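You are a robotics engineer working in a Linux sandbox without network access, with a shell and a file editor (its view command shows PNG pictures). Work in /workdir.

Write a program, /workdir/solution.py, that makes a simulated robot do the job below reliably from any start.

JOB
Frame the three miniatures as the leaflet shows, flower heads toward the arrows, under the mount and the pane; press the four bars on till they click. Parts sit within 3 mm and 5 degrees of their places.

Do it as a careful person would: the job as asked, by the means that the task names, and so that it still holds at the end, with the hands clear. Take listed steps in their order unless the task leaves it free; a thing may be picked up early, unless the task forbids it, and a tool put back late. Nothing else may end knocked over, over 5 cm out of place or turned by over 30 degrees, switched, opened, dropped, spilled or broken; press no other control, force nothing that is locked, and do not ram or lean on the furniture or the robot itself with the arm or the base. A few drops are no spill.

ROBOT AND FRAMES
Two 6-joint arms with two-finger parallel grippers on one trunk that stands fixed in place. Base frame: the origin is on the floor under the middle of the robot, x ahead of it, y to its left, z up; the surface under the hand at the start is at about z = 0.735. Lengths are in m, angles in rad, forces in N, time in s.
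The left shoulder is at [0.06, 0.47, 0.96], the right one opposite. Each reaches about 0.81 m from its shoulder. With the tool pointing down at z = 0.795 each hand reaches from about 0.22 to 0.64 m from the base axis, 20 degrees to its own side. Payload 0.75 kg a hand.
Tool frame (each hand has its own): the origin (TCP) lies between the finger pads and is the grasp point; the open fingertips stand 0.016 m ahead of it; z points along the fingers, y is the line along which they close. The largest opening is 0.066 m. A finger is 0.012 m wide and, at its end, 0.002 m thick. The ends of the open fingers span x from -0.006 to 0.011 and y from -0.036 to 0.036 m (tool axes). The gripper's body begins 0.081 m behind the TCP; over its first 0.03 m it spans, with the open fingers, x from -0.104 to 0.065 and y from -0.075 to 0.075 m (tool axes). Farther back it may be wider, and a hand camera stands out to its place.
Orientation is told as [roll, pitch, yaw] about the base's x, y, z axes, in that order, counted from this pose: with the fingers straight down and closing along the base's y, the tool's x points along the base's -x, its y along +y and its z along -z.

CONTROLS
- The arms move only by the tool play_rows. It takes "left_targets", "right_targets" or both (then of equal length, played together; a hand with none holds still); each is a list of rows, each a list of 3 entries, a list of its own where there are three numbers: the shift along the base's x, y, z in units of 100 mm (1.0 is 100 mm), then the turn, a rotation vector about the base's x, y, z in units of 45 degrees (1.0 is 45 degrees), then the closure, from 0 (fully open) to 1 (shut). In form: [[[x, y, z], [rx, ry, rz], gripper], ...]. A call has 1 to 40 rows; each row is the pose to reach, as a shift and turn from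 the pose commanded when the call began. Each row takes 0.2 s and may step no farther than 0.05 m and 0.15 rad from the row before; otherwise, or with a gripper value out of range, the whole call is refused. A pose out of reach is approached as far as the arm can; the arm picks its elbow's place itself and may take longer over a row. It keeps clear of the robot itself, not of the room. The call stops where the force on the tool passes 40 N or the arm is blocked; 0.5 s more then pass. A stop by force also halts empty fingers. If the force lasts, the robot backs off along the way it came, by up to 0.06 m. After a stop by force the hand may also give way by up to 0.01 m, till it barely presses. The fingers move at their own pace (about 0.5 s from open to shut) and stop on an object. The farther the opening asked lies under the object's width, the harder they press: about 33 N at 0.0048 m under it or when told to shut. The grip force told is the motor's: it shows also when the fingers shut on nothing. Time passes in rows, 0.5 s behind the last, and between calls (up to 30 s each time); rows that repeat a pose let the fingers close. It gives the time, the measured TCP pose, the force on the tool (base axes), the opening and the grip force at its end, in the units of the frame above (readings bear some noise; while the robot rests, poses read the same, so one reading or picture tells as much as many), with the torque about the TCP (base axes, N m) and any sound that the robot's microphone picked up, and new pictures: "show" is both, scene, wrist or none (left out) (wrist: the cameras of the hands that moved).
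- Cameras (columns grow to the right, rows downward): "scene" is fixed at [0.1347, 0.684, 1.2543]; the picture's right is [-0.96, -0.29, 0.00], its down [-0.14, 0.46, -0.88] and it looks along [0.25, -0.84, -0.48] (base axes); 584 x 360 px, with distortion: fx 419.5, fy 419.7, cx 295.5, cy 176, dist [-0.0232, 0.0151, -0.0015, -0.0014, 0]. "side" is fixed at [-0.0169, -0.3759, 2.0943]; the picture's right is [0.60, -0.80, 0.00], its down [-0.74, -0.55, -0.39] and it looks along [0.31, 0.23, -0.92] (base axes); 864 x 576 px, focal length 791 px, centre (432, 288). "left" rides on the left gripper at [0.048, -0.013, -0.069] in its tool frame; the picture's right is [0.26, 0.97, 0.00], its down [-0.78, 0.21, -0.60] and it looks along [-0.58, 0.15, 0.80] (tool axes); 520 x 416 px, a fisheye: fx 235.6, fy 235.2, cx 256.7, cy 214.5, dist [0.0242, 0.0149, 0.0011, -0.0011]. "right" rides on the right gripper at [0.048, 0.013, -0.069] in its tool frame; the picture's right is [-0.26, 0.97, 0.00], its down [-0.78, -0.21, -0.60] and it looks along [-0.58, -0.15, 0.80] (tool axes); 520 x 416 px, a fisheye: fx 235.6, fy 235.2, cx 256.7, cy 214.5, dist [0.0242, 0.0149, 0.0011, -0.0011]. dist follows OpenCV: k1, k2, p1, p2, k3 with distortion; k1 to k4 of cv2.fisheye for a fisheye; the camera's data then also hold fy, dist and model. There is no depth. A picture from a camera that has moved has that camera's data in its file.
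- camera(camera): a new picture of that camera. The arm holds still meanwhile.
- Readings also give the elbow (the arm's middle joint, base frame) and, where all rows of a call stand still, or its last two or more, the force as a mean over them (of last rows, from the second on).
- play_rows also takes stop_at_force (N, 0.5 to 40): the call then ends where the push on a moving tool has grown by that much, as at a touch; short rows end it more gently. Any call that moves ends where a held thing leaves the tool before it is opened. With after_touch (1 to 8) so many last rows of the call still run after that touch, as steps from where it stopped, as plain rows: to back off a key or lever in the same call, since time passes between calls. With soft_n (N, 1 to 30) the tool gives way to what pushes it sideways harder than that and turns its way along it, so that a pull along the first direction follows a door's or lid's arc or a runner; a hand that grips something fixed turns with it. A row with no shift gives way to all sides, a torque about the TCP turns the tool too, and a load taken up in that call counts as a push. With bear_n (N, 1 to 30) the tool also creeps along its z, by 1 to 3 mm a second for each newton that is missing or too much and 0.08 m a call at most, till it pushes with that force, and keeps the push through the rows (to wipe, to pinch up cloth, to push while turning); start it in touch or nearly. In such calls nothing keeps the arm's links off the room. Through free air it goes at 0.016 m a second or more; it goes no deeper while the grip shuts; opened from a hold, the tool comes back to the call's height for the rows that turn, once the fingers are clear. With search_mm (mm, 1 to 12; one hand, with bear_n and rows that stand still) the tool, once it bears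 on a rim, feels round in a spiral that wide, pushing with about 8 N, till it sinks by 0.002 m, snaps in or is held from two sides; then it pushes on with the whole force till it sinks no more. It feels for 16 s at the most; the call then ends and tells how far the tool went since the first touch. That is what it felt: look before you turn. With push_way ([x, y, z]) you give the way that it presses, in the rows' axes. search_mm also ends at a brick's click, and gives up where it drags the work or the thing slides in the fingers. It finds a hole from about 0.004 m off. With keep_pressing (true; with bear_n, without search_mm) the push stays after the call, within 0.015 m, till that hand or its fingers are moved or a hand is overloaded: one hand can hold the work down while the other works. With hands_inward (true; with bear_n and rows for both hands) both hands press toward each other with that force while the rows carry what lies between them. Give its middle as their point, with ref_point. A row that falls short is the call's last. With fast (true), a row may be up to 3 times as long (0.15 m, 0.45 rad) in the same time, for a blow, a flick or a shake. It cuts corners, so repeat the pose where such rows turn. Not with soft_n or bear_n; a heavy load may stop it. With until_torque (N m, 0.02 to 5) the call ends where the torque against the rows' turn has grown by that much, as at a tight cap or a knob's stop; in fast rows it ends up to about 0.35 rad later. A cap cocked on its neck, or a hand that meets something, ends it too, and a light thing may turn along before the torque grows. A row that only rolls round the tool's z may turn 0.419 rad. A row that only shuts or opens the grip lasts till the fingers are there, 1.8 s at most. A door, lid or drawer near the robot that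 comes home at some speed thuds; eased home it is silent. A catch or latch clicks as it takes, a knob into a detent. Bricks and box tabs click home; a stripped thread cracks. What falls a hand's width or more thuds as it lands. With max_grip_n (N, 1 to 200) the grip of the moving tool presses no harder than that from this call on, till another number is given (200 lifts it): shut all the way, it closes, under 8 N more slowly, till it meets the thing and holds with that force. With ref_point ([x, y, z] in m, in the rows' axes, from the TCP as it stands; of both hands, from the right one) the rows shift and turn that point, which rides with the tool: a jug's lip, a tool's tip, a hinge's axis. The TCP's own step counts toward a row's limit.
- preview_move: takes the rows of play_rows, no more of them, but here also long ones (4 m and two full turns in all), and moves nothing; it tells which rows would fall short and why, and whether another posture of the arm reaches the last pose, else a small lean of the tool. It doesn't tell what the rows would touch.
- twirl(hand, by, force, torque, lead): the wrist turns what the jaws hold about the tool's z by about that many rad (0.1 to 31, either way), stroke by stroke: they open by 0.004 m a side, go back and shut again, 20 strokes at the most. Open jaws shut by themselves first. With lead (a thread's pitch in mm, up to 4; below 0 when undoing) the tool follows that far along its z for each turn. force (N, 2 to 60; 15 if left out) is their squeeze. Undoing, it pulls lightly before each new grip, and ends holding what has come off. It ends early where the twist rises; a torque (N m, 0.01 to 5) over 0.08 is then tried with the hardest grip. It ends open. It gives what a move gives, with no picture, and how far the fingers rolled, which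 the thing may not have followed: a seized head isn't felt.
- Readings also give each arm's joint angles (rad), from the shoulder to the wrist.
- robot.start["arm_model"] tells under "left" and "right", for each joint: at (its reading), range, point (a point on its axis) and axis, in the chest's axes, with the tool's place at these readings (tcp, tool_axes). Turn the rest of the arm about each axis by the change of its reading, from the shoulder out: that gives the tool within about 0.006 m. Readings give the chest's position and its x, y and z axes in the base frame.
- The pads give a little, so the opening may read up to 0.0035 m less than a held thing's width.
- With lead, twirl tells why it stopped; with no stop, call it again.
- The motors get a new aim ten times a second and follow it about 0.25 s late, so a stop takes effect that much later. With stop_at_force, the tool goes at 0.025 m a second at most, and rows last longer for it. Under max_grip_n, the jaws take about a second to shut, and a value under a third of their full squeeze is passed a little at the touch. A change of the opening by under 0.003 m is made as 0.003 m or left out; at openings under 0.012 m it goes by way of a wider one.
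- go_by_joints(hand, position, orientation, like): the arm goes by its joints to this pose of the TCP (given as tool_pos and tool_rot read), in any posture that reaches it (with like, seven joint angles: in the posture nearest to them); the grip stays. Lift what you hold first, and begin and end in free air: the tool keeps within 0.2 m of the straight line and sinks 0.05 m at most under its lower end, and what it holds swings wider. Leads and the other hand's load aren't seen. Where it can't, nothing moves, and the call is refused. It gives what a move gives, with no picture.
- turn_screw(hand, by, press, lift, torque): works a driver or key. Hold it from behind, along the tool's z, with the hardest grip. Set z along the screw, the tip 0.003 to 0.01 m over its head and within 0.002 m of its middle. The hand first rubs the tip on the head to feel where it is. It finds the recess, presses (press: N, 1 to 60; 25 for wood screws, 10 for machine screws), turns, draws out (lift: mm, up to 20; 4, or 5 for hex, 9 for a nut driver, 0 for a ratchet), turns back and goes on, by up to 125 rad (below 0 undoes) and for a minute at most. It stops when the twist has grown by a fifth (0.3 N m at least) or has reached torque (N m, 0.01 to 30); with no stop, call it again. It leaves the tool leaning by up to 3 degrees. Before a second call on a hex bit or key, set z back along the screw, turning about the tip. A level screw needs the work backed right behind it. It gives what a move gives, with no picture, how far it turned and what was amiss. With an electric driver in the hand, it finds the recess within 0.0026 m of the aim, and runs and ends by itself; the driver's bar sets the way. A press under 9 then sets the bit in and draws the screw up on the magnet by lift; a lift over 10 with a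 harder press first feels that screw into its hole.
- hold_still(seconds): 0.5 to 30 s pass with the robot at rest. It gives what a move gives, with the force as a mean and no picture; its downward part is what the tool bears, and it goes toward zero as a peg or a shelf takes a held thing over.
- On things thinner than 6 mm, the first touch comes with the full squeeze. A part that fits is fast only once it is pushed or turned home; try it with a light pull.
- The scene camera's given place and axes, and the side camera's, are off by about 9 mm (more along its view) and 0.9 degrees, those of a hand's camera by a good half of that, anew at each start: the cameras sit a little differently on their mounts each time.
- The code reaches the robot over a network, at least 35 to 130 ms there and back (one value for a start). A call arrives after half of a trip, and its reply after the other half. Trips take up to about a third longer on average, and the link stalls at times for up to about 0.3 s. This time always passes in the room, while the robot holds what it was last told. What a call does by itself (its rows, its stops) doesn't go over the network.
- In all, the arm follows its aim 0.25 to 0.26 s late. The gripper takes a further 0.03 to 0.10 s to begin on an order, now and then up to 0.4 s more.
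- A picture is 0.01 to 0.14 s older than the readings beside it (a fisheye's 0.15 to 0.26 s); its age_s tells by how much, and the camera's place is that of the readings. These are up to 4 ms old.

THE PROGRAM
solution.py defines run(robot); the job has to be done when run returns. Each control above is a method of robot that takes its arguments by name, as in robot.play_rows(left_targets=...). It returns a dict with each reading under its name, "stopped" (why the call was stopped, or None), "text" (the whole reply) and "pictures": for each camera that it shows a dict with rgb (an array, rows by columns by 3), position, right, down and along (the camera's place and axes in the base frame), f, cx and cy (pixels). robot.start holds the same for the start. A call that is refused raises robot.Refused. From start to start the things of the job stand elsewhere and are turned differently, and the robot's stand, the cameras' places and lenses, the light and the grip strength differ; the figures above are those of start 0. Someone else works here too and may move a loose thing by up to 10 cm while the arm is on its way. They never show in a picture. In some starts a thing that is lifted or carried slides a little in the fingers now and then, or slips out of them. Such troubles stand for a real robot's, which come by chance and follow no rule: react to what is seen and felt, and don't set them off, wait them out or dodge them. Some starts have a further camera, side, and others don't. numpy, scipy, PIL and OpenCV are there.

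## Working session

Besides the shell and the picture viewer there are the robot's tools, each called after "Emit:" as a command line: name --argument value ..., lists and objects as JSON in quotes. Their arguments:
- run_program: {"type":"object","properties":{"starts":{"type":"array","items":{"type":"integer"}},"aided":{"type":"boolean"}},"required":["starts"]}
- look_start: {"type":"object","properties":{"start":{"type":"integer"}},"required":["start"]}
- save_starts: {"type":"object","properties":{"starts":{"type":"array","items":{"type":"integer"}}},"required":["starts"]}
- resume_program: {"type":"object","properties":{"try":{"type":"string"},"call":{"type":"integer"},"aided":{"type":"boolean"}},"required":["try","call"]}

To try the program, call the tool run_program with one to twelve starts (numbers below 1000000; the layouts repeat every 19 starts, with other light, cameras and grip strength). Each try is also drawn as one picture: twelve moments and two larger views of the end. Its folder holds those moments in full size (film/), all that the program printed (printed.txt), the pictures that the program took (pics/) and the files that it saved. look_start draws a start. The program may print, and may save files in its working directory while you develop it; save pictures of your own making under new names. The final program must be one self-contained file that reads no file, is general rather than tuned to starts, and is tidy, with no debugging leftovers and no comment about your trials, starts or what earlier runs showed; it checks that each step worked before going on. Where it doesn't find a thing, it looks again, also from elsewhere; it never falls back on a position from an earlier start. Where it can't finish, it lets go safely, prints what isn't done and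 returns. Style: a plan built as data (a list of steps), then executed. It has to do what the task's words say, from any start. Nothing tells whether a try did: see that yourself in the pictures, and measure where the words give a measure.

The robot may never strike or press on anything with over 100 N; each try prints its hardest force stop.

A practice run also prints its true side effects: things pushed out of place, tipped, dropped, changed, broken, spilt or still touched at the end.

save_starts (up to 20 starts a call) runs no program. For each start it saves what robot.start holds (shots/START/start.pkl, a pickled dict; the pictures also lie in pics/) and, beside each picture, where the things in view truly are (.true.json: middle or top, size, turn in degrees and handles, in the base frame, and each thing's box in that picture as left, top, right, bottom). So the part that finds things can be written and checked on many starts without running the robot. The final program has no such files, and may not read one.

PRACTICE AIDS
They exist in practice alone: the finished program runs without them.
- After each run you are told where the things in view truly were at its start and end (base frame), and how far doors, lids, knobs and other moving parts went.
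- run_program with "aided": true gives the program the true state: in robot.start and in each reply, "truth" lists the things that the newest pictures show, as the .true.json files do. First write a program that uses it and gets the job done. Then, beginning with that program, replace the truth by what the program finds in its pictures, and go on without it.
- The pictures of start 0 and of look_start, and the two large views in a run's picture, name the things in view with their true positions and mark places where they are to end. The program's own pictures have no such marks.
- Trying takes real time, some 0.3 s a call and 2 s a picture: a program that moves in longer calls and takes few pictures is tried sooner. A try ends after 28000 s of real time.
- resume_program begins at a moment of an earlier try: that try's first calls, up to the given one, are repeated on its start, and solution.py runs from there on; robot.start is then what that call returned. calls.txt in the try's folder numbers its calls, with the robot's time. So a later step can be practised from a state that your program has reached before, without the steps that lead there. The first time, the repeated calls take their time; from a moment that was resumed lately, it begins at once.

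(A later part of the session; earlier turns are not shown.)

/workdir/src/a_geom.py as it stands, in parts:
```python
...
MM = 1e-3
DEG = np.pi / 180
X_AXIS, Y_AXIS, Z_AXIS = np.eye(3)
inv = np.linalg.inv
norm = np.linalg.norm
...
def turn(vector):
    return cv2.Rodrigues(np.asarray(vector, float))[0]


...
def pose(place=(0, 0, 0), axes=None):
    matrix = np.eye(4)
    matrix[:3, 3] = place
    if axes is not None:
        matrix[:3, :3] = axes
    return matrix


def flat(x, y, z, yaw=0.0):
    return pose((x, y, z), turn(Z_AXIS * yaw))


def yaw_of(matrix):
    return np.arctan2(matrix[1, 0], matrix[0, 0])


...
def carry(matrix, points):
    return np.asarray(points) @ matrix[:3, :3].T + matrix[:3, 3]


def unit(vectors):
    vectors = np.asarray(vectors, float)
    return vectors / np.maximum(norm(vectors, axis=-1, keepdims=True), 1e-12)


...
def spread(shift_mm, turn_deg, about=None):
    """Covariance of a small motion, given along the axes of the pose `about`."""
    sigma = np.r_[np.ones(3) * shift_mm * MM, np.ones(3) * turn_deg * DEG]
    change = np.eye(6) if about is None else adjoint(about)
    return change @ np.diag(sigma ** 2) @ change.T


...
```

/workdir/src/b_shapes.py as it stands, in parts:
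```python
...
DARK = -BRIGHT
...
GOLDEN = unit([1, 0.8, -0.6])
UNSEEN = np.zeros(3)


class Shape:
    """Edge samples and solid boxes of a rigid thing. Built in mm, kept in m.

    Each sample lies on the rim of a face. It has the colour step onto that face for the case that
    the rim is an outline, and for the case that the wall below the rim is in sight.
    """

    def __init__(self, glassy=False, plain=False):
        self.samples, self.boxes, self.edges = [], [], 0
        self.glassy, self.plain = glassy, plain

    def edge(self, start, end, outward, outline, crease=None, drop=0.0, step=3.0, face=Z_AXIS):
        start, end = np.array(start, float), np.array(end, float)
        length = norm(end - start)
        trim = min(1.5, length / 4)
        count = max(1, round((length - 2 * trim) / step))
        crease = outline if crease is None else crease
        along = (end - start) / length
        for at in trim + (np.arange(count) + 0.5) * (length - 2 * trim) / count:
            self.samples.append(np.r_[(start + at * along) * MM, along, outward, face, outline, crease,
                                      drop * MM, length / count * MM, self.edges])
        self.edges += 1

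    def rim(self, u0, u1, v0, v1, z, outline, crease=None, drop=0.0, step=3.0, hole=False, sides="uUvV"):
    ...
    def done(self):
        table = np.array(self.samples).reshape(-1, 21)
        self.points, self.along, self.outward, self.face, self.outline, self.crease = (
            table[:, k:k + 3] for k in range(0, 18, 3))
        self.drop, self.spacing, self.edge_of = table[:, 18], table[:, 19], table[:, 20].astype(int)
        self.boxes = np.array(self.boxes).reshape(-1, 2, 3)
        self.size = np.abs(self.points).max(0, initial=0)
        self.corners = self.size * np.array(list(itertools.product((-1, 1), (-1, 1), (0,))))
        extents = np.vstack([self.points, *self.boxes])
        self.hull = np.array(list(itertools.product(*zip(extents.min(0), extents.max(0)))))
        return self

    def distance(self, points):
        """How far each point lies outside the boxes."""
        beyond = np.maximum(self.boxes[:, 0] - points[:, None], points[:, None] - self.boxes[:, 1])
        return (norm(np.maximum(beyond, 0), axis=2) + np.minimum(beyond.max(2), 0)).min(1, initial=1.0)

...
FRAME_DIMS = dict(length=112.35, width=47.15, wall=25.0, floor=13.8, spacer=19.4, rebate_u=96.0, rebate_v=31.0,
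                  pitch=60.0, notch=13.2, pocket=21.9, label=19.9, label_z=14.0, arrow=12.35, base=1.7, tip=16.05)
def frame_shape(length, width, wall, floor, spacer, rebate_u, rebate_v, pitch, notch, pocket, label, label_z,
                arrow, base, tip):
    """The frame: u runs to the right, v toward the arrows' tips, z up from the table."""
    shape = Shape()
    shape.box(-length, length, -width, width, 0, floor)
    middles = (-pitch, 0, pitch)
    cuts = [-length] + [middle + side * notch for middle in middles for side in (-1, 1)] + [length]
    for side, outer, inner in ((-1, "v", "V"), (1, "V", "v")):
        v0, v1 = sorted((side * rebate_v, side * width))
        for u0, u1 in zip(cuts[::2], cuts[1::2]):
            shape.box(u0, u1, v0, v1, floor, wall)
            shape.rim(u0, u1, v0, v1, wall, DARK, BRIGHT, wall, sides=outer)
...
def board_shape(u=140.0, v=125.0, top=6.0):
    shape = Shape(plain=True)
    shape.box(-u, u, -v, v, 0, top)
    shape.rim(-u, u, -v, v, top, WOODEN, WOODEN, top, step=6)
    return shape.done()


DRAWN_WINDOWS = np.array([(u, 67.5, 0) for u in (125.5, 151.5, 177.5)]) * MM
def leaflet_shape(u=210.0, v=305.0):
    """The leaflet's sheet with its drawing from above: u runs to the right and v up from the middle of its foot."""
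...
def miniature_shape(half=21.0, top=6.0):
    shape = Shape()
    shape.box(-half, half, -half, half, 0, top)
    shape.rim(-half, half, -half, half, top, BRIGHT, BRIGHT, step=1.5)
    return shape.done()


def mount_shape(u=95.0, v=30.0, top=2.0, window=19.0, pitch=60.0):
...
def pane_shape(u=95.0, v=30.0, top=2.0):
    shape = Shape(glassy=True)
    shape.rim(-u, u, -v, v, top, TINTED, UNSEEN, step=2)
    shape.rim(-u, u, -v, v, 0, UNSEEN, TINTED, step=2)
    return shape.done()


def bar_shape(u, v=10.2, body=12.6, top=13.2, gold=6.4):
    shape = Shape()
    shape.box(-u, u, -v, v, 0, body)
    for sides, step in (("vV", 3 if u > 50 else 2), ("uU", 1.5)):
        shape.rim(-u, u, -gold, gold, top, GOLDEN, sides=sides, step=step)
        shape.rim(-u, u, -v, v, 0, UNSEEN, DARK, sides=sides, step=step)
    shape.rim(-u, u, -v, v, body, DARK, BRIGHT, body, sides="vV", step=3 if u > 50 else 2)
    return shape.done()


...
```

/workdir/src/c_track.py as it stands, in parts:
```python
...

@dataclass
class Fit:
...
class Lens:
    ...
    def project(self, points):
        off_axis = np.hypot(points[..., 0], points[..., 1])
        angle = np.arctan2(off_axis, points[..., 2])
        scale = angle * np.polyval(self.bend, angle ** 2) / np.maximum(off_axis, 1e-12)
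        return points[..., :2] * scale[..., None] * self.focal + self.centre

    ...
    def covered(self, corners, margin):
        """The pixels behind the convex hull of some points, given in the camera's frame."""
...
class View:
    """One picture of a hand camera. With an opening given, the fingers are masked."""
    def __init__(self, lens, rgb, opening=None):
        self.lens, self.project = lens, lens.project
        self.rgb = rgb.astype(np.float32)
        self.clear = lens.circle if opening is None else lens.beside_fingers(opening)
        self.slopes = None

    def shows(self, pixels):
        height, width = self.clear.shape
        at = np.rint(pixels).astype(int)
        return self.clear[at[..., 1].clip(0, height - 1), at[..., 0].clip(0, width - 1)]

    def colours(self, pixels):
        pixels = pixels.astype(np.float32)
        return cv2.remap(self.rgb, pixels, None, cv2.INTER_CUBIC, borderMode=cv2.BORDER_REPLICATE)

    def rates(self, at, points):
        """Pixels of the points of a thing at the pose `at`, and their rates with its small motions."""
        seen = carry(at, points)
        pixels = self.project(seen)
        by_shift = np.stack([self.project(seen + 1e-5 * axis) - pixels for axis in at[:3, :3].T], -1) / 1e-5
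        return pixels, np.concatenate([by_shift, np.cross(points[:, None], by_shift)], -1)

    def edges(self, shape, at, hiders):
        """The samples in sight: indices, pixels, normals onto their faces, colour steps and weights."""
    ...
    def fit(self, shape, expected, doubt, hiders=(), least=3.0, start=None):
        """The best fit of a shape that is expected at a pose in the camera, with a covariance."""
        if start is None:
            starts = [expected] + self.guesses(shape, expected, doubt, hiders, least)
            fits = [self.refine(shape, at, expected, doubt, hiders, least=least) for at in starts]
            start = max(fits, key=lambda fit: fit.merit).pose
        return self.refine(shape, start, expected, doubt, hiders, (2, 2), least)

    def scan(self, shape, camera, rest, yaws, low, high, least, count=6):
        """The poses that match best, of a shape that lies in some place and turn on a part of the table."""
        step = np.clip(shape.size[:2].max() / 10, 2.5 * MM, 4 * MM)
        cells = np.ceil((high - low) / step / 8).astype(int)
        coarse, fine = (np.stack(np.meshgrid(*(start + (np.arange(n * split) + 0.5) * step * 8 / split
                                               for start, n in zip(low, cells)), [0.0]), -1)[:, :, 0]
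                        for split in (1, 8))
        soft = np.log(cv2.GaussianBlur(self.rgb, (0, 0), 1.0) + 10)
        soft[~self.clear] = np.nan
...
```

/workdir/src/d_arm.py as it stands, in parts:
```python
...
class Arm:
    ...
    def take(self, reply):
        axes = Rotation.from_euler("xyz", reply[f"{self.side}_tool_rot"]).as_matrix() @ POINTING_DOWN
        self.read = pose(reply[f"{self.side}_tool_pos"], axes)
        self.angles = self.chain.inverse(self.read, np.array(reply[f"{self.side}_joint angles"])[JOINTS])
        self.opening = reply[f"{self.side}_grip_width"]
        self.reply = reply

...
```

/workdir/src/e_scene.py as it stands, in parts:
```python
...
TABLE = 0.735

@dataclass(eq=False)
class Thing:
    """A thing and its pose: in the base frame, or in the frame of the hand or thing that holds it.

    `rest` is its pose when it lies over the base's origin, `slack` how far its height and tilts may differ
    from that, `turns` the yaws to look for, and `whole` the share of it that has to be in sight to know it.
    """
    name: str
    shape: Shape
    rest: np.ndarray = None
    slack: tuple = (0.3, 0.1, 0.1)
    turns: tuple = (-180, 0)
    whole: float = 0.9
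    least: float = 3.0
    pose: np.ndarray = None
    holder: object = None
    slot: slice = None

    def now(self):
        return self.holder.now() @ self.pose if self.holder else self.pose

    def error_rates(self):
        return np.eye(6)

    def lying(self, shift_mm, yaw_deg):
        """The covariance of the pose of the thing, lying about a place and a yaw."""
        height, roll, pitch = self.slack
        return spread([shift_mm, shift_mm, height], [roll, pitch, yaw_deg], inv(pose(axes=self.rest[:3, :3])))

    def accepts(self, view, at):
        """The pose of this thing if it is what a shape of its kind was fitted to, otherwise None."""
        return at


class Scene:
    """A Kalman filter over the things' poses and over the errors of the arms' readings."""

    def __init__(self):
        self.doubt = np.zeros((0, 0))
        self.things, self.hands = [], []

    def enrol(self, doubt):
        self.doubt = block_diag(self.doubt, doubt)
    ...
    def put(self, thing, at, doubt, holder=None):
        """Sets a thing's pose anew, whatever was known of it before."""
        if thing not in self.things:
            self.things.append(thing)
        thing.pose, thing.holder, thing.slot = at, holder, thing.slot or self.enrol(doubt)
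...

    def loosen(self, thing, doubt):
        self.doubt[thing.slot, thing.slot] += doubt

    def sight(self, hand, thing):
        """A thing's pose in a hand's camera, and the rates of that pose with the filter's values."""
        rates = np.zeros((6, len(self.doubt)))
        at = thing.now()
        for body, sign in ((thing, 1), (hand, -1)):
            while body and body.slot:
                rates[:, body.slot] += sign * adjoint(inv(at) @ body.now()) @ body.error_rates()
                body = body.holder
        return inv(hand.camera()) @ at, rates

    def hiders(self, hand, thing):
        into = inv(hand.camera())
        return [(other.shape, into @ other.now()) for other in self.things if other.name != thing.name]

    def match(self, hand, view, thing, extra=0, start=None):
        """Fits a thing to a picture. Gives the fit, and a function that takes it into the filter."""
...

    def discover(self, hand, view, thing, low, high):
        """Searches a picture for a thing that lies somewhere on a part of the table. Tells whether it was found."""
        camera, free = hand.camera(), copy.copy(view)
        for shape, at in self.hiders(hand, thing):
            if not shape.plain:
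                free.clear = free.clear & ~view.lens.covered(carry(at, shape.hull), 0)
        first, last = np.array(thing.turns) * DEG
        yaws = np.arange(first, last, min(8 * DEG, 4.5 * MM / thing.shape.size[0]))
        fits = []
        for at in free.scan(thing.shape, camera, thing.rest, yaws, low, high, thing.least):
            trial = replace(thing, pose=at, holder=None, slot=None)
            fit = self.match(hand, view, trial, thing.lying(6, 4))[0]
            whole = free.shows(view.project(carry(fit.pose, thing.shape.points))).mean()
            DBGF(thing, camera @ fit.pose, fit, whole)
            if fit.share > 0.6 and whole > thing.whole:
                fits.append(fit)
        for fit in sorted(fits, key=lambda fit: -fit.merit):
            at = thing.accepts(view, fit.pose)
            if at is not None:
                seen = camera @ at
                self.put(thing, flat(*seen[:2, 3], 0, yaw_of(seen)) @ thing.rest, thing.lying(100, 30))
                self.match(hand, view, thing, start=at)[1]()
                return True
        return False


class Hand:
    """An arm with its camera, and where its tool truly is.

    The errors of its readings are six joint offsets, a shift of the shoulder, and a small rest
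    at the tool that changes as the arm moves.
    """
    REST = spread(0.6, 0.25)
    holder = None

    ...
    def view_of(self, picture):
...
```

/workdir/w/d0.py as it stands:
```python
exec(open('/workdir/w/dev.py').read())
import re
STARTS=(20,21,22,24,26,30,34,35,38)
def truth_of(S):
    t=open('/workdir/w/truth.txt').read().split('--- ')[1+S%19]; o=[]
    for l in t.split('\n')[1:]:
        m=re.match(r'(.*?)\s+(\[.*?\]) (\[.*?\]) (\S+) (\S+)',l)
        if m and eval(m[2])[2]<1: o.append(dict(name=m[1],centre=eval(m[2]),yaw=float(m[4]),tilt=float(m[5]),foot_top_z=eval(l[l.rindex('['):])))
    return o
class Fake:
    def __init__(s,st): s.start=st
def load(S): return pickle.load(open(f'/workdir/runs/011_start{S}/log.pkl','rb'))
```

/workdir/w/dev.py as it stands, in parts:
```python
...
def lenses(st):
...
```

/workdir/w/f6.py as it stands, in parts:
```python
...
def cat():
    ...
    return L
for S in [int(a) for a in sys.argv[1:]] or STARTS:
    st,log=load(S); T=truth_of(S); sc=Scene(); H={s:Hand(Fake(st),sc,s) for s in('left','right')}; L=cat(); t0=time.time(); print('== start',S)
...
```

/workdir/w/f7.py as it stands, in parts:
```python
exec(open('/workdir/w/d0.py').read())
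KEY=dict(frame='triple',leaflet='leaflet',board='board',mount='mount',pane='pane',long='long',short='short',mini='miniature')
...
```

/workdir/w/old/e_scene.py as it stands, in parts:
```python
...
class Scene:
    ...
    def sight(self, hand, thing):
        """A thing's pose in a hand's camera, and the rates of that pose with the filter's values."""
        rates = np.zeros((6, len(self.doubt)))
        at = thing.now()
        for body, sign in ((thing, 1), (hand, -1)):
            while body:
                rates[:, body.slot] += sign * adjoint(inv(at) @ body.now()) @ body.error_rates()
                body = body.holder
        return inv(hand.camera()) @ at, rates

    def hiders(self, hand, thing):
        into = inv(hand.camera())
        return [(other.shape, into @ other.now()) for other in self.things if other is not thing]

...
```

View /workdir/w/a.png

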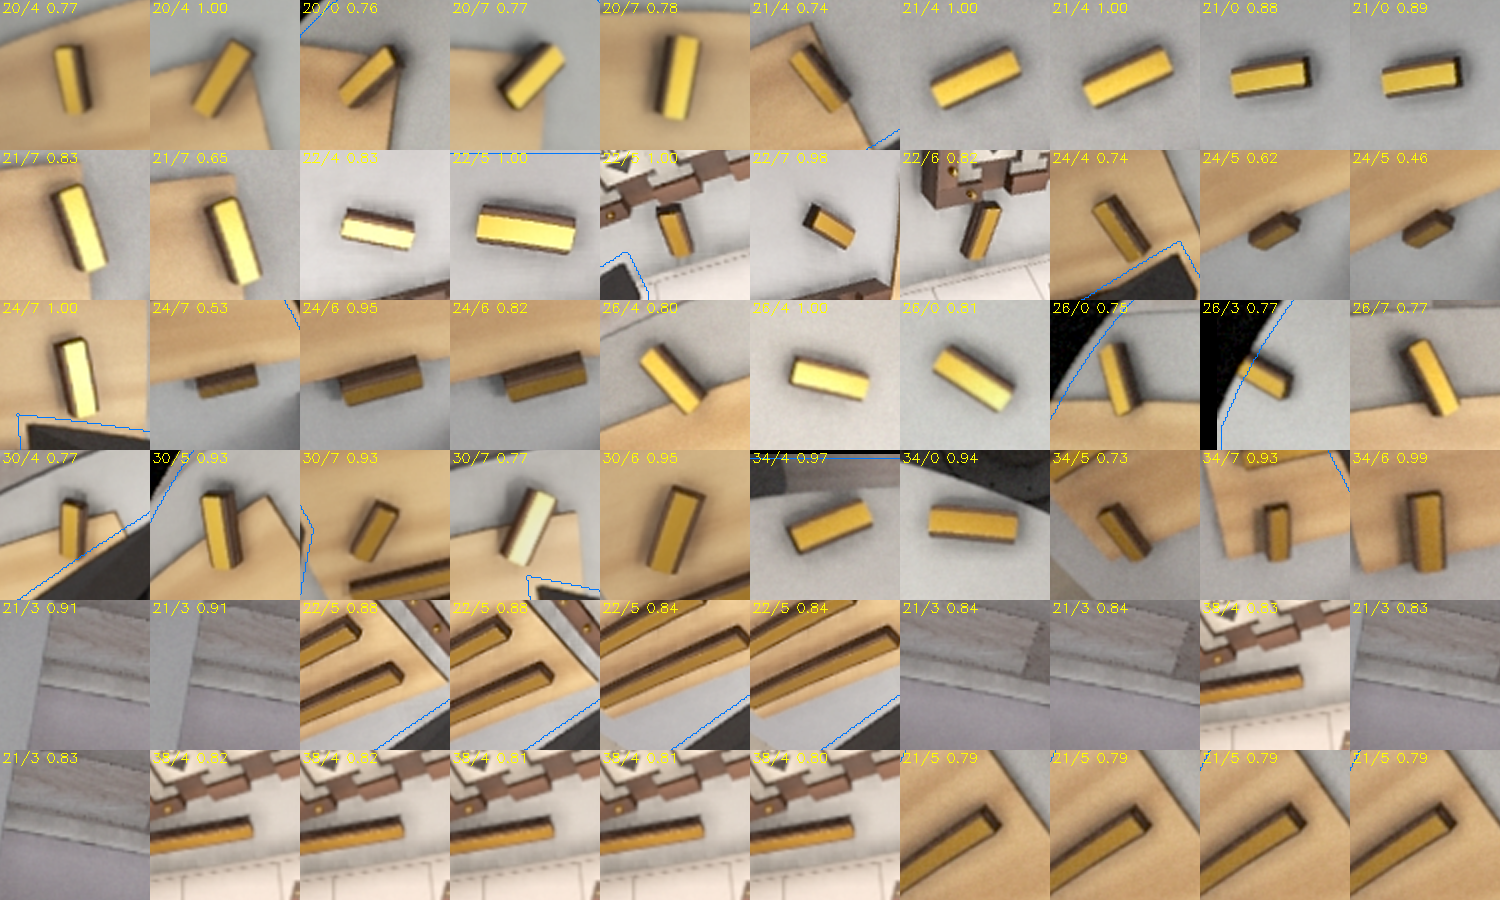

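View /workdir/w/b.png

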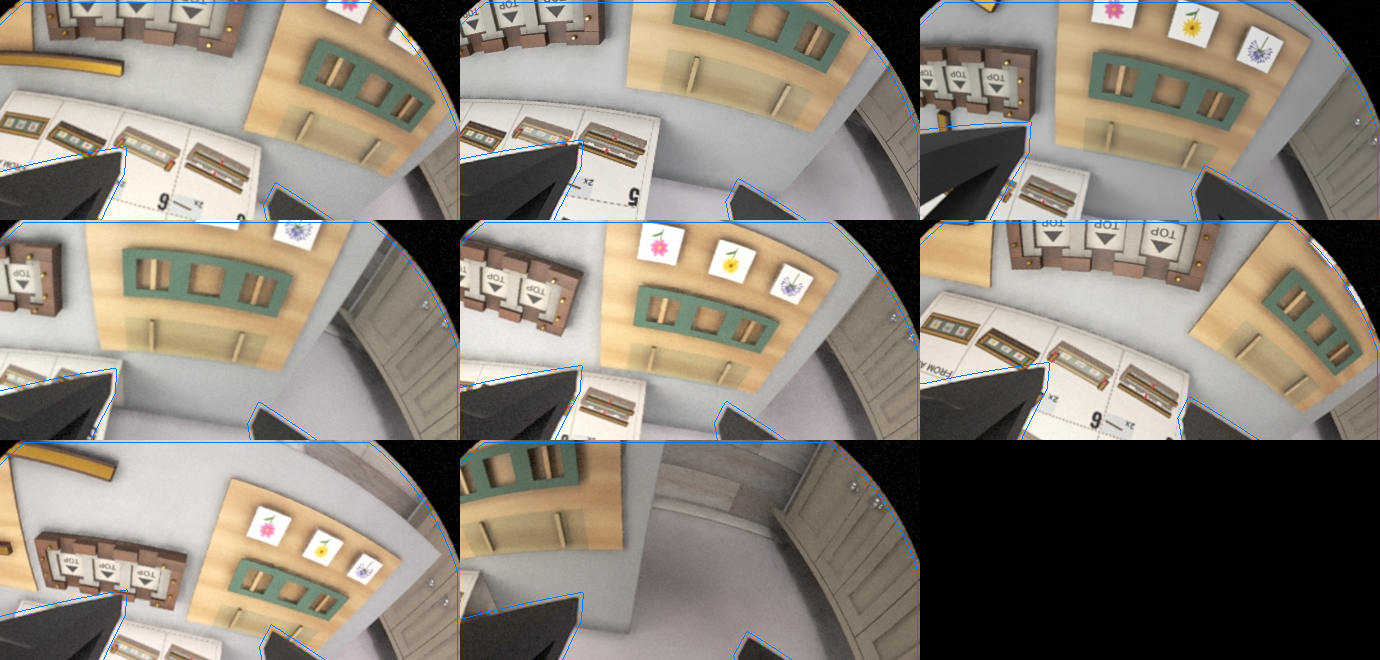

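```bash
cd /workdir; cat > w/f8.py <<'E'
exec(open('/workdir/w/f6.py').read().split('for S in [int')[0])
R=pickle.load(open('/tmp/r1.pkl','rb'))+pickle.load(open('/tmp/r2.pkl','rb')); SH={t.name:t for t in cat()}
V={}
for S in STARTS:
    st,log=load(S); L=lenses(st)
    for i in range(8): V[S,i]=View(L[log[i][0]],log[i][2]['rgb'],.066)
def rises(v,sh,at):
    idx,px,n,c,w=v.edges(sh,at,())
    if not len(idx): return idx,np.zeros(0)
    lg=np.log(v.colours(np.stack([px+2*n,px-2*n],1)).clip(0)+10); return idx,((lg[:,0]-lg[:,1])*c).sum(1)
W=dict(frame=.7,leaflet=.5,board=.75,mount=.8,mini=.9,long=.8,short=.9)
for k,w in W.items():
    r=[x for x in R if x['name'].startswith(k) and x['whole']>w and x['share']>.6]
    for x in r:
        sh=SH[x['name']].shape; v=V[x['S'],x['i']]; idx,ri=rises(v,sh,x['pose']); x['firm']=np.median(ri); g=[]
        for s in(-1,1):
            idx,ri=rises(v,sh,x['pose']@pose((s*.022,0,0))); m=(s*sh.points[idx,0]+.018>sh.size[0])&(abs(sh.along[idx,0])>.5)
            g.append(np.median(ri[m])/x['firm'] if m.sum()>2 else 9)
        x['ghost']=max(g)
    tr=[x for x in r if x['d']<(15 if k not in('frame','leaflet','board') else 30) and abs(x['yaw'])<6]; fa=[x for x in r if x['d']>35 or abs(x['yaw'])>20]
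    best={}
    for x in tr:
        key=(x['S'],x['i'],tuple(np.round(x['at'][:2,3]/.05)))
        if key not in best or x['share']>best[key]['share']: best[key]=x
    tr=list(best.values()); print(k,len(tr),len(fa))
    for f in('firm','ghost'): print('   %-6s true'%f,np.percentile([x[f] for x in tr],[0,10,25,50,75,90,100]),' false',np.percentile([x[f] for x in fa],[0,10,50,90,98,100]))
    th=np.percentile([x['firm'] for x in tr],5)*.85
    print('   th %.2f'%th,'true kept',sum(x['firm']>th and x['ghost']<.4 for x in tr),'false kept',[(x['S'],x['i'],round(x['d']),round(x['yaw']),round(x['share'],2),round(float(x['firm']),2),round(float(x['ghost']),2),round(x['err'],2)) for x in sorted(fa,key=lambda x:-x['share']) if x['firm']>th and x['ghost']<.4][:7])
for (S,i),(a,b) in {(22,1):((1090-920+60,150),(1068-920+60,150)),(35,1):((60+222,190),(60+204,180)),(26,2):((60+135,110),(60+113,110)),(38,2):((60+100,92),(60+145,92))}.items():
    im=cv2.blur(V[S,i].rgb,(5,5)); print(S,im[a[1],a[0]],im[b[1],b[0]],np.log(im[a[1],a[0]]+10)-np.log(im[b[1],b[0]]+10))
E
python3 w/f8.py 2>&1 | sed 's/np.float64//g'
```

```text
frame 29 34
   firm   true [0.96 1.17 1.27 1.32 1.39 1.68 1.84]  false [0.19 0.3  0.54 1.01 1.16 1.17]
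   ghost  true [-0.06 -0.02  0.01  0.02  0.07  0.16  9.  ]  false [0.02 0.06 0.17 0.63 4.06 9.  ]
   th 0.94 true kept 27 false kept [(21, 4, 72, 0, 0.84, 1.15, 0.21, 0.24), (30, 6, 66, 1, 0.67, 1.17, 0.1, 0.2), (38, 1, 60, 0, 0.64, 1.02, 0.38, 0.28), (24, 7, 61, 0, 0.63, 0.95, 0.15, 0.26)]
leaflet 39 60
   firm   true [0.19 0.48 0.62 0.92 1.23 1.34 1.5 ]  false [0.02 0.15 0.53 1.48 1.61 2.18]
   ghost  true [-1.19 -0.14 -0.09  1.13  9.    9.    9.  ]  false [ 0.04  0.99  9.    9.    9.   11.66]
   th 0.28 true kept 16 false kept [(21, 6, 84, -5, 0.64, 0.84, 0.04, 0.48)]
board 26 40
   firm   true [0.33 0.34 0.34 0.36 0.38 0.4  0.41]  false [0.04 0.11 0.31 0.36 0.39 0.4 ]
   ghost  true [-0.01  0.    0.02  0.07  9.    9.    9.  ]  false [-0.01  0.    0.55  9.    9.    9.  ]
   th 0.29 true kept 17 false kept [(35, 0, 24, -90, 0.81, 0.31, 0.0, 0.17), (35, 0, 24, -90, 0.81, 0.31, 0.0, 0.17), (35, 0, 26, -90, 0.8, 0.31, 0.02, 0.13), (35, 0, 26, -90, 0.8, 0.31, 0.02, 0.13), (30, 0, 20, 90, 0.71, 0.31, 0.0, 0.15), (30, 0, 20, 90, 0.71, 0.31, 0.0, 0.15), (30, 7, 16, -89, 0.71, 0.34, 0.01, 0.19)]
mount 21 19
   firm   true [0.33 0.38 0.4  0.42 0.42 0.44 0.46]  false [0.17 0.25 0.3  0.42 0.44 0.45]
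   ghost  true [0.   0.01 0.01 0.02 9.   9.   9.  ]  false [1.02 1.04 1.6  9.   9.   9.  ]
   th 0.29 true kept 15 false kept []
mini 65 209
   firm   true [0.88 1.16 1.26 1.36 1.45 1.57 1.79]  false [0.05 0.11 0.2  0.47 0.63 0.83]
   ghost  true [-0.07 -0.03 -0.02 -0.    0.01  0.03  0.12]  false [-0.37 -0.03  1.06  2.93 15.07 16.01]
   th 0.94 true kept 63 false kept []
long 49 128
   firm   true [0.59 0.79 0.87 0.97 1.02 1.09 1.16]  false [0.07 0.17 0.74 0.92 1.03 1.2 ]
   ghost  true [-0.01  0.    0.01  0.02  0.08  9.    9.  ]  false [0.04 0.87 1.18 9.   9.   9.  ]
   th 0.60 true kept 41 false kept []
short 45 133
   firm   true [0.56 0.72 0.83 0.94 1.1  1.19 1.32]  false [0.09 0.15 0.45 1.17 1.2  1.28]
   ghost  true [-0.01 -0.    0.    0.01  0.03  0.16  9.  ]  false [0.31 0.76 1.08 1.53 2.61 3.01]
   th 0.60 true kept 42 false kept []
22 [137.84 134.   109.  ] [147.76 148.56 144.52] [-0.06 -0.1  -0.26]
35 [179.   177.68 167.68] [250.72 205.76 143.12] [-0.32 -0.14  0.15]
26 [178.44 152.88  98.72] [223.16 178.08 111.4 ] [-0.21 -0.14 -0.11]
38 [137.32 111.16  73.28] [159.6  114.96  70.88] [-0.14 -0.03  0.03]
```

```bash
cd /workdir; cat > /tmp/v.py <<'E'
exec(open('/workdir/w/f6.py').read().split('for S in [int')[0])
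R=pickle.load(open('/tmp/r1.pkl','rb'))+pickle.load(open('/tmp/r2.pkl','rb')); sh=pane_shape(); seen=set()
for x in R:
    if x['name']=='mount' and x['d']<15 and x['share']>.85 and x['whole']>.8 and (x['S'],x['i']) not in seen:
        seen.add((x['S'],x['i'])); st,log=load(x['S']); v=View(lenses(st)[log[x['i']][0]],log[x['i']][2]['rgb'],.066)
        at=x['pose']@pose((0,.09*np.sign(x['at'][0,1]),0)); f=v.fit(sh,at,spread(2,.5),(),1.)
        idx,px,n,c,w=v.edges(sh,f.pose,())
        if len(idx)<100: continue
        col=v.colours(np.stack([px+3*n,px-3*n],1)); lg=np.log(col+10); e=sh.edge_of[idx]%4
        print(x['S'],x['i'],'%.2f'%f.share,np.median(col[:,1],0),' '.join(str(np.median((lg[:,0]-lg[:,1])[e==k],0)) for k in range(4) if (e==k).sum()>5))
E
python3 /tmp/v.py; grep -n "==" runs/010*/printed.txt | head; ls runs/010*/pics | head -5;  ls runs/010*/pics | wc -l; grep -l pane runs/0*/printed.txt; grep -n "== .*pane" -A3 runs/007*/printed.txt | cut -c1-120
```

```text
20 4 0.84 [180.04 143.6   97.87] [-0.18 -0.09 -0.05] [-0.17 -0.07 -0.01] [-0.04 -0.13 -0.33]
20 3 0.56 [181.92 155.88 108.26] [-0.18 -0.08 -0.04] [-0.18 -0.07 -0.05] [ 0.   -0.09 -0.34]
20 1 0.63 [173.46 147.41 103.95] [-0.16 -0.07  0.  ] [-0.16 -0.08 -0.04] [-0.16 -0.06 -0.  ] [ 0.08 -0.03 -0.33]
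21 0 0.64 [182.01 150.38 119.46] [-0.17 -0.1  -0.08] [-0.16 -0.08 -0.08] [-0.   -0.08 -0.34]
22 0 0.84 [155.36 138.49  98.89] [-0.2  -0.11 -0.07] [-0.2  -0.11 -0.08] [-0.19 -0.08 -0.05] [-0.06 -0.12 -0.3 ]
22 1 0.62 [153.58 134.2   95.48] [-0.19 -0.09 -0.05] [-0.2  -0.11 -0.07] [-0.19 -0.09 -0.07] [ 0.02 -0.08 -0.32]
22 5 0.99 [193.67 162.69 116.73] [-0.19 -0.08 -0.06] [-0.18 -0.11 -0.08] [-0.16 -0.08 -0.04] [-0.05 -0.09 -0.27]
26 3 0.63 [166.65 148.98 106.7 ] [-0.17 -0.09 -0.09] [-0.18 -0.13 -0.14] [-0.17 -0.1  -0.09] [-0.05 -0.1  -0.3 ]
26 1 0.63 [188.08 170.33 119.31] [-0.19 -0.12 -0.06] [-0.18 -0.12 -0.08] [-0.19 -0.11 -0.08] [-0.02 -0.11 -0.36]
30 0 0.80 [175.55 152.39 108.25] [-0.17 -0.1  -0.09] [-0.19 -0.14 -0.12] [-0.18 -0.11 -0.09] [-0.04 -0.08 -0.25]
30 1 0.89 [199.08 170.75 123.56] [-0.19 -0.09 -0.07] [-0.17 -0.11 -0.1 ] [-0.16 -0.09 -0.07] [-0.03 -0.08 -0.27]
30 5 0.93 [186.08 162.77 114.58] [-0.18 -0.11 -0.07] [-0.18 -0.12 -0.1 ] [-0.16 -0.09 -0.06] [-0.04 -0.09 -0.28]
34 3 0.61 [168.8  145.4  104.96] [-0.18 -0.09 -0.07] [-0.17 -0.09 -0.08] [ 0.01 -0.09 -0.38]
35 1 0.96 [214.86 179.87 124.76] [-0.15 -0.08 -0.04] [-0.17 -0.1  -0.08] [-0.16 -0.09 -0.06] [-0.03 -0.08 -0.26]
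35 5 0.78 [183.12 155.   108.4 ] [-0.2  -0.12 -0.05] [-0.22 -0.15 -0.11] [-0.19 -0.11 -0.06] [-0.06 -0.11 -0.29]
38 0 0.91 [163.28 140.1   98.94] [-0.18 -0.09 -0.07] [-0.21 -0.13 -0.14] [-0.2  -0.11 -0.07] [-0.06 -0.1  -0.29]
38 1 0.62 [151.07 127.5   86.69] [-0.2  -0.1  -0.07] [-0.19 -0.11 -0.09] [-0.2  -0.11 -0.1 ] [ 0.02 -0.07 -0.34]
14:== pick mount left cost 1.0 grip [-6.8  0.  13. ] lean 0 on table
36:== lay mount left cost 1.0 grip [-6.8  0.  13. ] lean 0 on table
52:== release mount left cost 1.0 grip [-6.8  0.  13. ] lean 0 on table
55:== pick mount left cost 0.0 grip [ 3.8  0.  16. ] lean 0 on frame
79:== lay mount left cost 0.0 grip [ 3.8  0.  16. ] lean 0 on frame
000_left.json
000_left.png
000_right.json
000_right.png
000_scene.json
50
runs/002_start5/printed.txt
runs/007_start1/printed.txt
runs/008_start1/printed.txt
runs/009_start1/printed.txt
runs/010_start1/printed.txt
127:== pick pane left cost 1.2 grip [-63.5   0.   13. ] lean 10 on frame
128- L60 t=175 boardp:84/1.00 pane:123/0.99
129-     tool [-3.4 -3.8 61.5] [-0.1 -0.1 -0.4]
130- L61 t=176 boardp:68/1.00 pane:144/1.00
--
140:== lay pane left cost 1.2 grip [-63.5   0.   13. ] lean 10 on frame
141- L66 t=196 frame:160/1.00 boardp:45/1.00 mount!:51/0.39 long2:26/0.96 pane:82/0.66
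142-     held [-0.7 -0.4  0.9] [-0.9  0.3  1. ]     part [-1.5 -0.2 42.8] [-0.3  0.1  0.1] F [-0.3  0.4  3.9] w 59.1
143- L67 t=198 frame:152/0.99 boardp:37/1.00 mount!:44/0.34 long2:14/1.00 pane:107/0.85
--
225:== release pane left cost 1.2 grip [-63.5   0.   13. ] lean 10 on frame
226- L108 t=276 frame:171/0.97 boardp:50/1.00 mount!:37/0.24(1.2mm,1.6d) long2:39/1.00 pane:93/0.67
227-     part [0.4 0.8 5.2] [ 0.6 -1.  -0.7] F [-2.2  1.7 -7. ] w 66.0
228-== pick long2 right cost 0.8 grip [-46.5   0.   19. ] lean 10 on frame
```

```bash
cd /workdir; python3 - <<'E'
s=open('src/b_shapes.py').read()
s=s.replace('''UNSEEN = np.zeros(3)
''','''UNSEEN = np.zeros(3)
PANE_TINT = np.array([-0.18, -0.1, -0.08])
FLOWER_HUES = {"pink": unit([0.4, -0.45, 0.05]), "purple": unit([-0.1, -0.2, 0.3]), "yellow": unit([0.6, 0.3, -0.9])}
STEM_HUE = unit([-0.5, 0.8, -0.3])
''')
s=s.replace('''    the rim is an outline, and for the case that the wall below the rim is in sight.
    """

    def __init__(self, glassy=False, plain=False):
        self.samples, self.boxes, self.edges = [], [], 0
        self.glassy, self.plain = glassy, plain
''','''    the rim is an outline, and for the case that the wall below the rim is in sight. `firm` is the
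    size of a clear step, in the logarithm of the colours.
    """

    def __init__(self, firm=0.3, glassy=False, plain=False):
        self.samples, self.boxes = [], []
        self.firm, self.glassy, self.plain = firm, glassy, plain
''')
s=s.replace('''                                      drop * MM, length / count * MM, self.edges])
        self.edges += 1
''','''                                      drop * MM, length / count * MM])
''')
s=s.replace("reshape(-1, 21)","reshape(-1, 20)").replace("self.drop, self.spacing, self.edge_of = table[:, 18], table[:, 19], table[:, 20].astype(int)","self.drop, self.spacing = table[:, 18], table[:, 19]")
s=s.replace('''    def distance(self, points):''','''    def likeness(self, rise, contrast):
        """How well colour steps agree with those of edges, from -1 to 1."""
        if self.glassy:
            return np.exp(-((rise - PANE_TINT) ** 2).sum(-1) / 0.09 ** 2) * contrast.any(-1)
        return np.tanh(np.einsum("...k,...k", rise, contrast.astype(np.float32)) / self.firm)

    def distance(self, points):''')
s=s.replace('''z up from the table."""
    shape = Shape()''','''z up from the table."""
    shape = Shape(firm=0.8)''').replace("Shape(plain=True)","Shape(firm=0.25, plain=True)")
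s=s.replace('''gold=6.4):
    shape = Shape()''','''gold=6.4):
    shape = Shape(firm=0.55)''')
open('src/b_shapes.py','w').write(s)

s=open('src/c_track.py').read()
s=s.replace('''        self.slopes = None

''','''        self.logs = np.log(cv2.GaussianBlur(self.rgb, (0, 0), 0.8) + 10)
        self.slopes = None

''',1)
s=s.replace('''    def rates(self, at, points):''','''    def logs_at(self, pixels):
        return cv2.remap(self.logs, pixels.astype(np.float32), None, cv2.INTER_LINEAR, borderMode=cv2.BORDER_REPLICATE)

    def rates(self, at, points):''')
a=s.index("    def scan(")
s=s[:a]+'''    def likenesses(self, shape, at, hiders):
        """The samples in sight, and how well the picture agrees with each."""
        index, pixels, normal, contrast, _ = self.edges(shape, at, hiders)
        if not len(index):
            return index, np.zeros(0)
        inner, outer = self.logs_at(np.stack([pixels + 2.5 * normal, pixels - 2.5 * normal]))
        return index, shape.likeness(inner - outer, contrast)

    def runs_on(self, shape, at):
        """Whether the shape's long edges go on past one of its ends, or may do so out of sight."""
        for way in (-1, 1):
            index, likeness = self.likenesses(shape, at @ pose(way * 22 * MM * X_AXIS), ())
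            past = (way * shape.points[index, 0] + 18 * MM > shape.size[0]) & (np.abs(shape.along[index, 0]) > 0.5)
            if past.sum() < 3 or np.median(likeness[past]) > 0.4:
                return True
        return False

    def ink(self, at, half):
        """Points on a white square, and the hues printed there."""
        side = np.linspace(-half, half, 21)
        points = np.stack(np.meshgrid(side, side, [0.0]), -1)[:, :, 0]
        logs = self.logs_at(self.project(carry(at, points))).reshape(-1, 3)
        ink = logs - logs[logs.sum(1) >= np.percentile(logs.sum(1), 70)].mean(0)
        return points.reshape(-1, 3), ink - ink.mean(1, keepdims=True)

    def scan(self, shape, camera, rest, yaws, low, high, count=6):
        """The poses that match best, of a shape that lies in some place and turn on a part of the table."""
        step = np.clip(shape.size[:2].max() / 10, 2.5 * MM, 4 * MM)
        cells = np.ceil((high - low) / step / 8).astype(int)
        coarse, fine = (np.stack(np.meshgrid(*(start + (np.arange(n * split) + 0.5) * step * 8 / split
                                               for start, n in zip(low, cells)), [0.0]), -1)[:, :, 0]
                        for split in (1, 8))
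        logs = np.where(self.clear[..., None], self.logs, np.nan)
        into, to_eye = inv(camera), (camera[:3, 3] - fine).astype(np.float32)

        def chart(point):
            pixels = cv2.resize(self.project(carry(into, coarse + point)).astype(np.float32), tuple(cells * 8))
            return cv2.remap(logs, pixels, None, cv2.INTER_NEAREST, borderMode=cv2.BORDER_REPLICATE)

        some = np.unique(np.linspace(0, len(shape.points) - 1, 40).astype(int))
        scores = np.zeros((len(yaws), *fine.shape[:2]), np.float32)
        for score, yaw in zip(scores, yaws):
            at = flat(0, 0, 0, yaw) @ rest
            for k, point, outward in zip(some, carry(at, shape.points[some]), shape.outward[some] @ at[:3, :3].T):
                rise = chart(point - 0.8 * step * outward) - chart(point + 0.8 * step * outward)
                walled = to_eye @ outward.astype(np.float32) > point @ outward
                score += np.nan_to_num(np.where(walled, *(shape.likeness(rise, contrast[k])
                                                          for contrast in (shape.crease, shape.outline))))
        best, poses = scores.max(0), []
        for _ in range(count):
            cell = np.unravel_index(best.argmax(), best.shape)
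            poses.append(flat(*fine[cell], yaws[scores[:, cell[0], cell[1]].argmax()]) @ rest)
            best[norm(fine - fine[cell], axis=2) < 5 * step] = -np.inf
        return poses
'''
open('src/c_track.py','w').write(s)

s=open('src/e_scene.py').read()
a=s.index('@dataclass'); b=s.index('class Scene')
s=s[:a]+'''@dataclass(eq=False)
class Thing:
    """A thing and its pose: in the base frame, or in the frame of the hand or thing that holds it.

    `rest` is its pose when it lies over the base's origin, `slack` how far its height and tilts may differ
    from that, and `turns` the yaws to look for. To be known in a picture, the share `whole` of its edges
    has to be in sight, and the share `sure` of these has to be found.
    """
    name: str
    shape: Shape
    rest: np.ndarray = None
    slack: tuple = (0.3, 0.1, 0.1)
    turns: tuple = (-180, 0)
    whole: float = 0.8
    sure: float = 0.6
    least: float = 3.0
    pose: np.ndarray = None
    holder: object = None
    slot: slice = None

    def now(self):
        return self.holder.now() @ self.pose if self.holder else self.pose

    def error_rates(self):
        return np.eye(6)

    def lying(self, shift_mm, yaw_deg):
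        """The covariance of the pose of the thing, lying about a place and a yaw."""
        height, roll, pitch = self.slack
        return spread([shift_mm, shift_mm, height], [roll, pitch, yaw_deg], inv(pose(axes=self.rest[:3, :3])))

    def recognised(self, view, fit):
        """The thing's pose in the camera if it is what its shape was fitted to, otherwise None."""
        return None if view.runs_on(self.shape, fit.pose) else fit.pose


class Leaflet(Thing):
    def hues(self, view, at):
        """For each window of the drawing from above, how much it shows of each flower's hue."""
        inks = [view.ink(at @ pose(window), 5 * MM)[1].mean(0) for window in DRAWN_WINDOWS]
        return np.array(inks) @ np.array(list(FLOWER_HUES.values())).T

    def recognised(self, view, fit):
        index, likeness = view.likenesses(self.shape, fit.pose, ())
        drawn = (self.shape.outline[index] @ DARK > 0) & (likeness > 0.7)
        return fit.pose if fit.error < 0.3 and drawn.sum() > 0.6 * (self.shape.outline @ DARK > 0).sum() else None


'''+s[b:]
s=s.replace("while body and body.slot:","while body:")
s=s.replace("for other in self.things if other.name != thing.name]","for other in self.things if other is not thing]")
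s=s.replace('''    def loosen(self, thing, doubt):''','''    def forget(self, thing):
        self.things = [other for other in self.things if other is not thing]

    def loosen(self, thing, doubt):''')
a=s.index('    def discover'); b=s.index('class Hand')
s=s[:a]+'''    def discover(self, hand, view, thing, low, high):
        """Searches a picture for a thing that lies somewhere on a part of the table. Tells whether it was found."""
        camera, free, fits = hand.camera(), copy.copy(view), []
        for other in self.things:
            if thing not in (other, other.holder) and not other.shape.plain:
                free.clear = free.clear & ~view.lens.covered(carry(inv(camera) @ other.now(), other.shape.hull), 0)
        yaws = np.arange(*np.array(thing.turns) * DEG, min(8 * DEG, 4.5 * MM / thing.shape.size[0]))
        for at in free.scan(thing.shape, camera, thing.rest, yaws, low, high):
            self.put(thing, at, thing.lying(6, 4))
            fit = self.match(hand, view, thing)[0]
            whole = free.shows(view.project(carry(fit.pose, thing.shape.points))).mean()
            if whole > thing.whole and fit.share > thing.sure:
                if np.median(view.likenesses(thing.shape, fit.pose, self.hiders(hand, thing))[1]) > 0.65:
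                    fits.append(fit)
        for fit in sorted(fits, key=lambda fit: -fit.merit):
            at = thing.recognised(view, fit)
            if at is not None:
                seen = camera @ at
                self.put(thing, flat(*seen[:2, 3], 0, yaw_of(seen)) @ thing.rest, thing.lying(100, 30))
                self.match(hand, view, thing, start=at)[1]()
                return True
        self.forget(thing)
        return False


'''+s[b:]
open('src/e_scene.py','w').write(s)
E
cat > w/f6.py <<'E'
exec(open('/workdir/w/d0.py').read())
KEY=dict(frame='triple',leaflet='leaflet',board='board',mount='mount',pane='pane',long='long',short='short',pink='pink',purple='purple',yellow='yellow')
def err(th,at,T):
    k=KEY[th.name.rstrip('0123')]; c=at[:3,3] if k!='leaflet' else at[:3,3]+[.062,0,0]
    t=min((t for t in T if k in t['name'] and (k=='board' or 'board' not in t['name'])),key=lambda t:norm(c[:2]-t['centre'][:2]))
    y=yaw_of(at)/DEG-t['yaw']-90*(k=='short'); m=360 if k in('triple','pink','purple','yellow') else 180
    return (c[:2]-t['centre'][:2])*1e3,(y+m/2)%m-m/2
class Mini(Thing):
    def recognised(self, view, fit):
        points, ink = view.ink(fit.pose @ pose(self.shape.size * Z_AXIS), 17 * MM)
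        amounts = {colour: np.maximum(ink @ hue - 0.6 * norm(ink, axis=1), 0) for colour, hue in FLOWER_HUES.items()}
        head, stem = amounts[self.name], np.maximum(ink @ STEM_HUE - 0.6 * norm(ink, axis=1), 0)
        way = head @ points / (head.sum()+1e-9) - stem @ points / (stem.sum()+1e-9)
        LOG.append('%s:%s st%.0f %s'%(self.name[:2],np.array([a.mean()*1e3 for a in amounts.values()]).round(),stem.mean()*1e3,(way[:2]*1e3).round()))
        if max(amounts, key=lambda colour: amounts[colour].sum()) != self.name or head.mean()<.002: return None
        return fit.pose @ flat(0, 0, 0, np.round(np.arctan2(-way[0], way[1]) / (90 * DEG)) * 90 * DEG)
LOG=[]
def cat():
    lie=lambda z:flat(0,0,TABLE+z)
    L=[Thing('frame',frame_shape(**FRAME_DIMS),lie(0),turns=(-150,-30),whole=.7,sure=.88),
     Leaflet('leaflet',leaflet_shape(),pose((0,0,TABLE+MM),turn(X_AXIS*75*DEG)),(1,1,.2),(-105,-75),.6,.7)]
    L+=[Thing('board%d'%k,board_shape(),lie(0),whole=.65,sure=.9) for k in(0,1)]
    L+=[Thing('mount',mount_shape(),lie(.009),(7,3,2),sure=.75)]
    L+=[Mini(k,miniature_shape(),lie(.007),(7,3,3),(-135,-45),.95,.85) for k in FLOWER_HUES]
    L+=[Thing('long%d'%k,bar_shape(112.4),lie(.003),(4,8,2)) for k in(0,1)]
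    L+=[Thing('short%d'%k,bar_shape(26),lie(.003),(4,8,8),whole=.9) for k in(0,1)]
    L+=[Thing('pane',pane_shape(),lie(.009),(7,3,2),sure=.55,least=1.)]
    return L
for S in [int(a) for a in sys.argv[1:]] or STARTS:
    st,log=load(S); T=truth_of(S); sc=Scene(); H={s:Hand(Fake(st),sc,s) for s in('left','right')}; L=cat(); t0=time.time(); s='== %d'%S; LOG.clear(); hs=[]
    for i in (4,0,3,1,2,5,7,6,8,9):
        side,rep,pic=log[i]; h=H[side]; h.arm.take(rep); v=h.view_of(pic); s+=' |%d'%i
        for th in list(sc.things):
            fit,acc=sc.match(h,v,th)
            if fit.share>.55 and fit.found>=10:
                acc()
                if th.name=='leaflet' and i in(5,8,9): hs.append('%d:%s'%(i,(th.hues(v,fit.pose)*100).round().astype(int).tolist()))
            elif fit.found>=10: s+=' !%s:%.2f'%(th.name,fit.share)
        c=h.camera()[:3,3]
        for th in L:
            if i>7 or th in sc.things or (th.name[-1] in '12' and L[L.index(th)-1] not in sc.things): continue
            if sc.discover(h,v,th,np.array([.18,c[1]-.35]),np.array([.8,c[1]+.35])): e=err(th,th.now(),T); s+=' %s%s'%('' if norm(e[0])<45 and abs(e[1])<8 else 'FALSE-',th.name)
    print(s); print('   ',*LOG[-3:]); print('   ',*hs); e0=err(L[0],L[0].now(),T)[0]
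    print('   %.0fs'%(time.time()-t0),' '.join(('%s(%.0f,%.0f,%.1f z%.0f)'%(th.name,*err(th,th.now(),T)[0]-e0,err(th,th.now(),T)[1],(th.now()[2,3]-TABLE)*1e3) if norm(err(th,th.now(),T)[0]-e0)>7 else '') if th in sc.things else 'NO-'+th.name for th in L))
E
export OMP_NUM_THREADS=1 OPENBLAS_NUM_THREADS=1; (python3 w/f6.py 20 21 22 24 26 > /tmp/o1 2>&1 &  python3 w/f6.py 30 34 35 38 >/tmp/o2 2>&1; wait); cat /tmp/o1 /tmp/o2
```

```text
Still running in the background as job /tmp/bash_jobs.1000/3d92dbb306ad (pid 5234).
```

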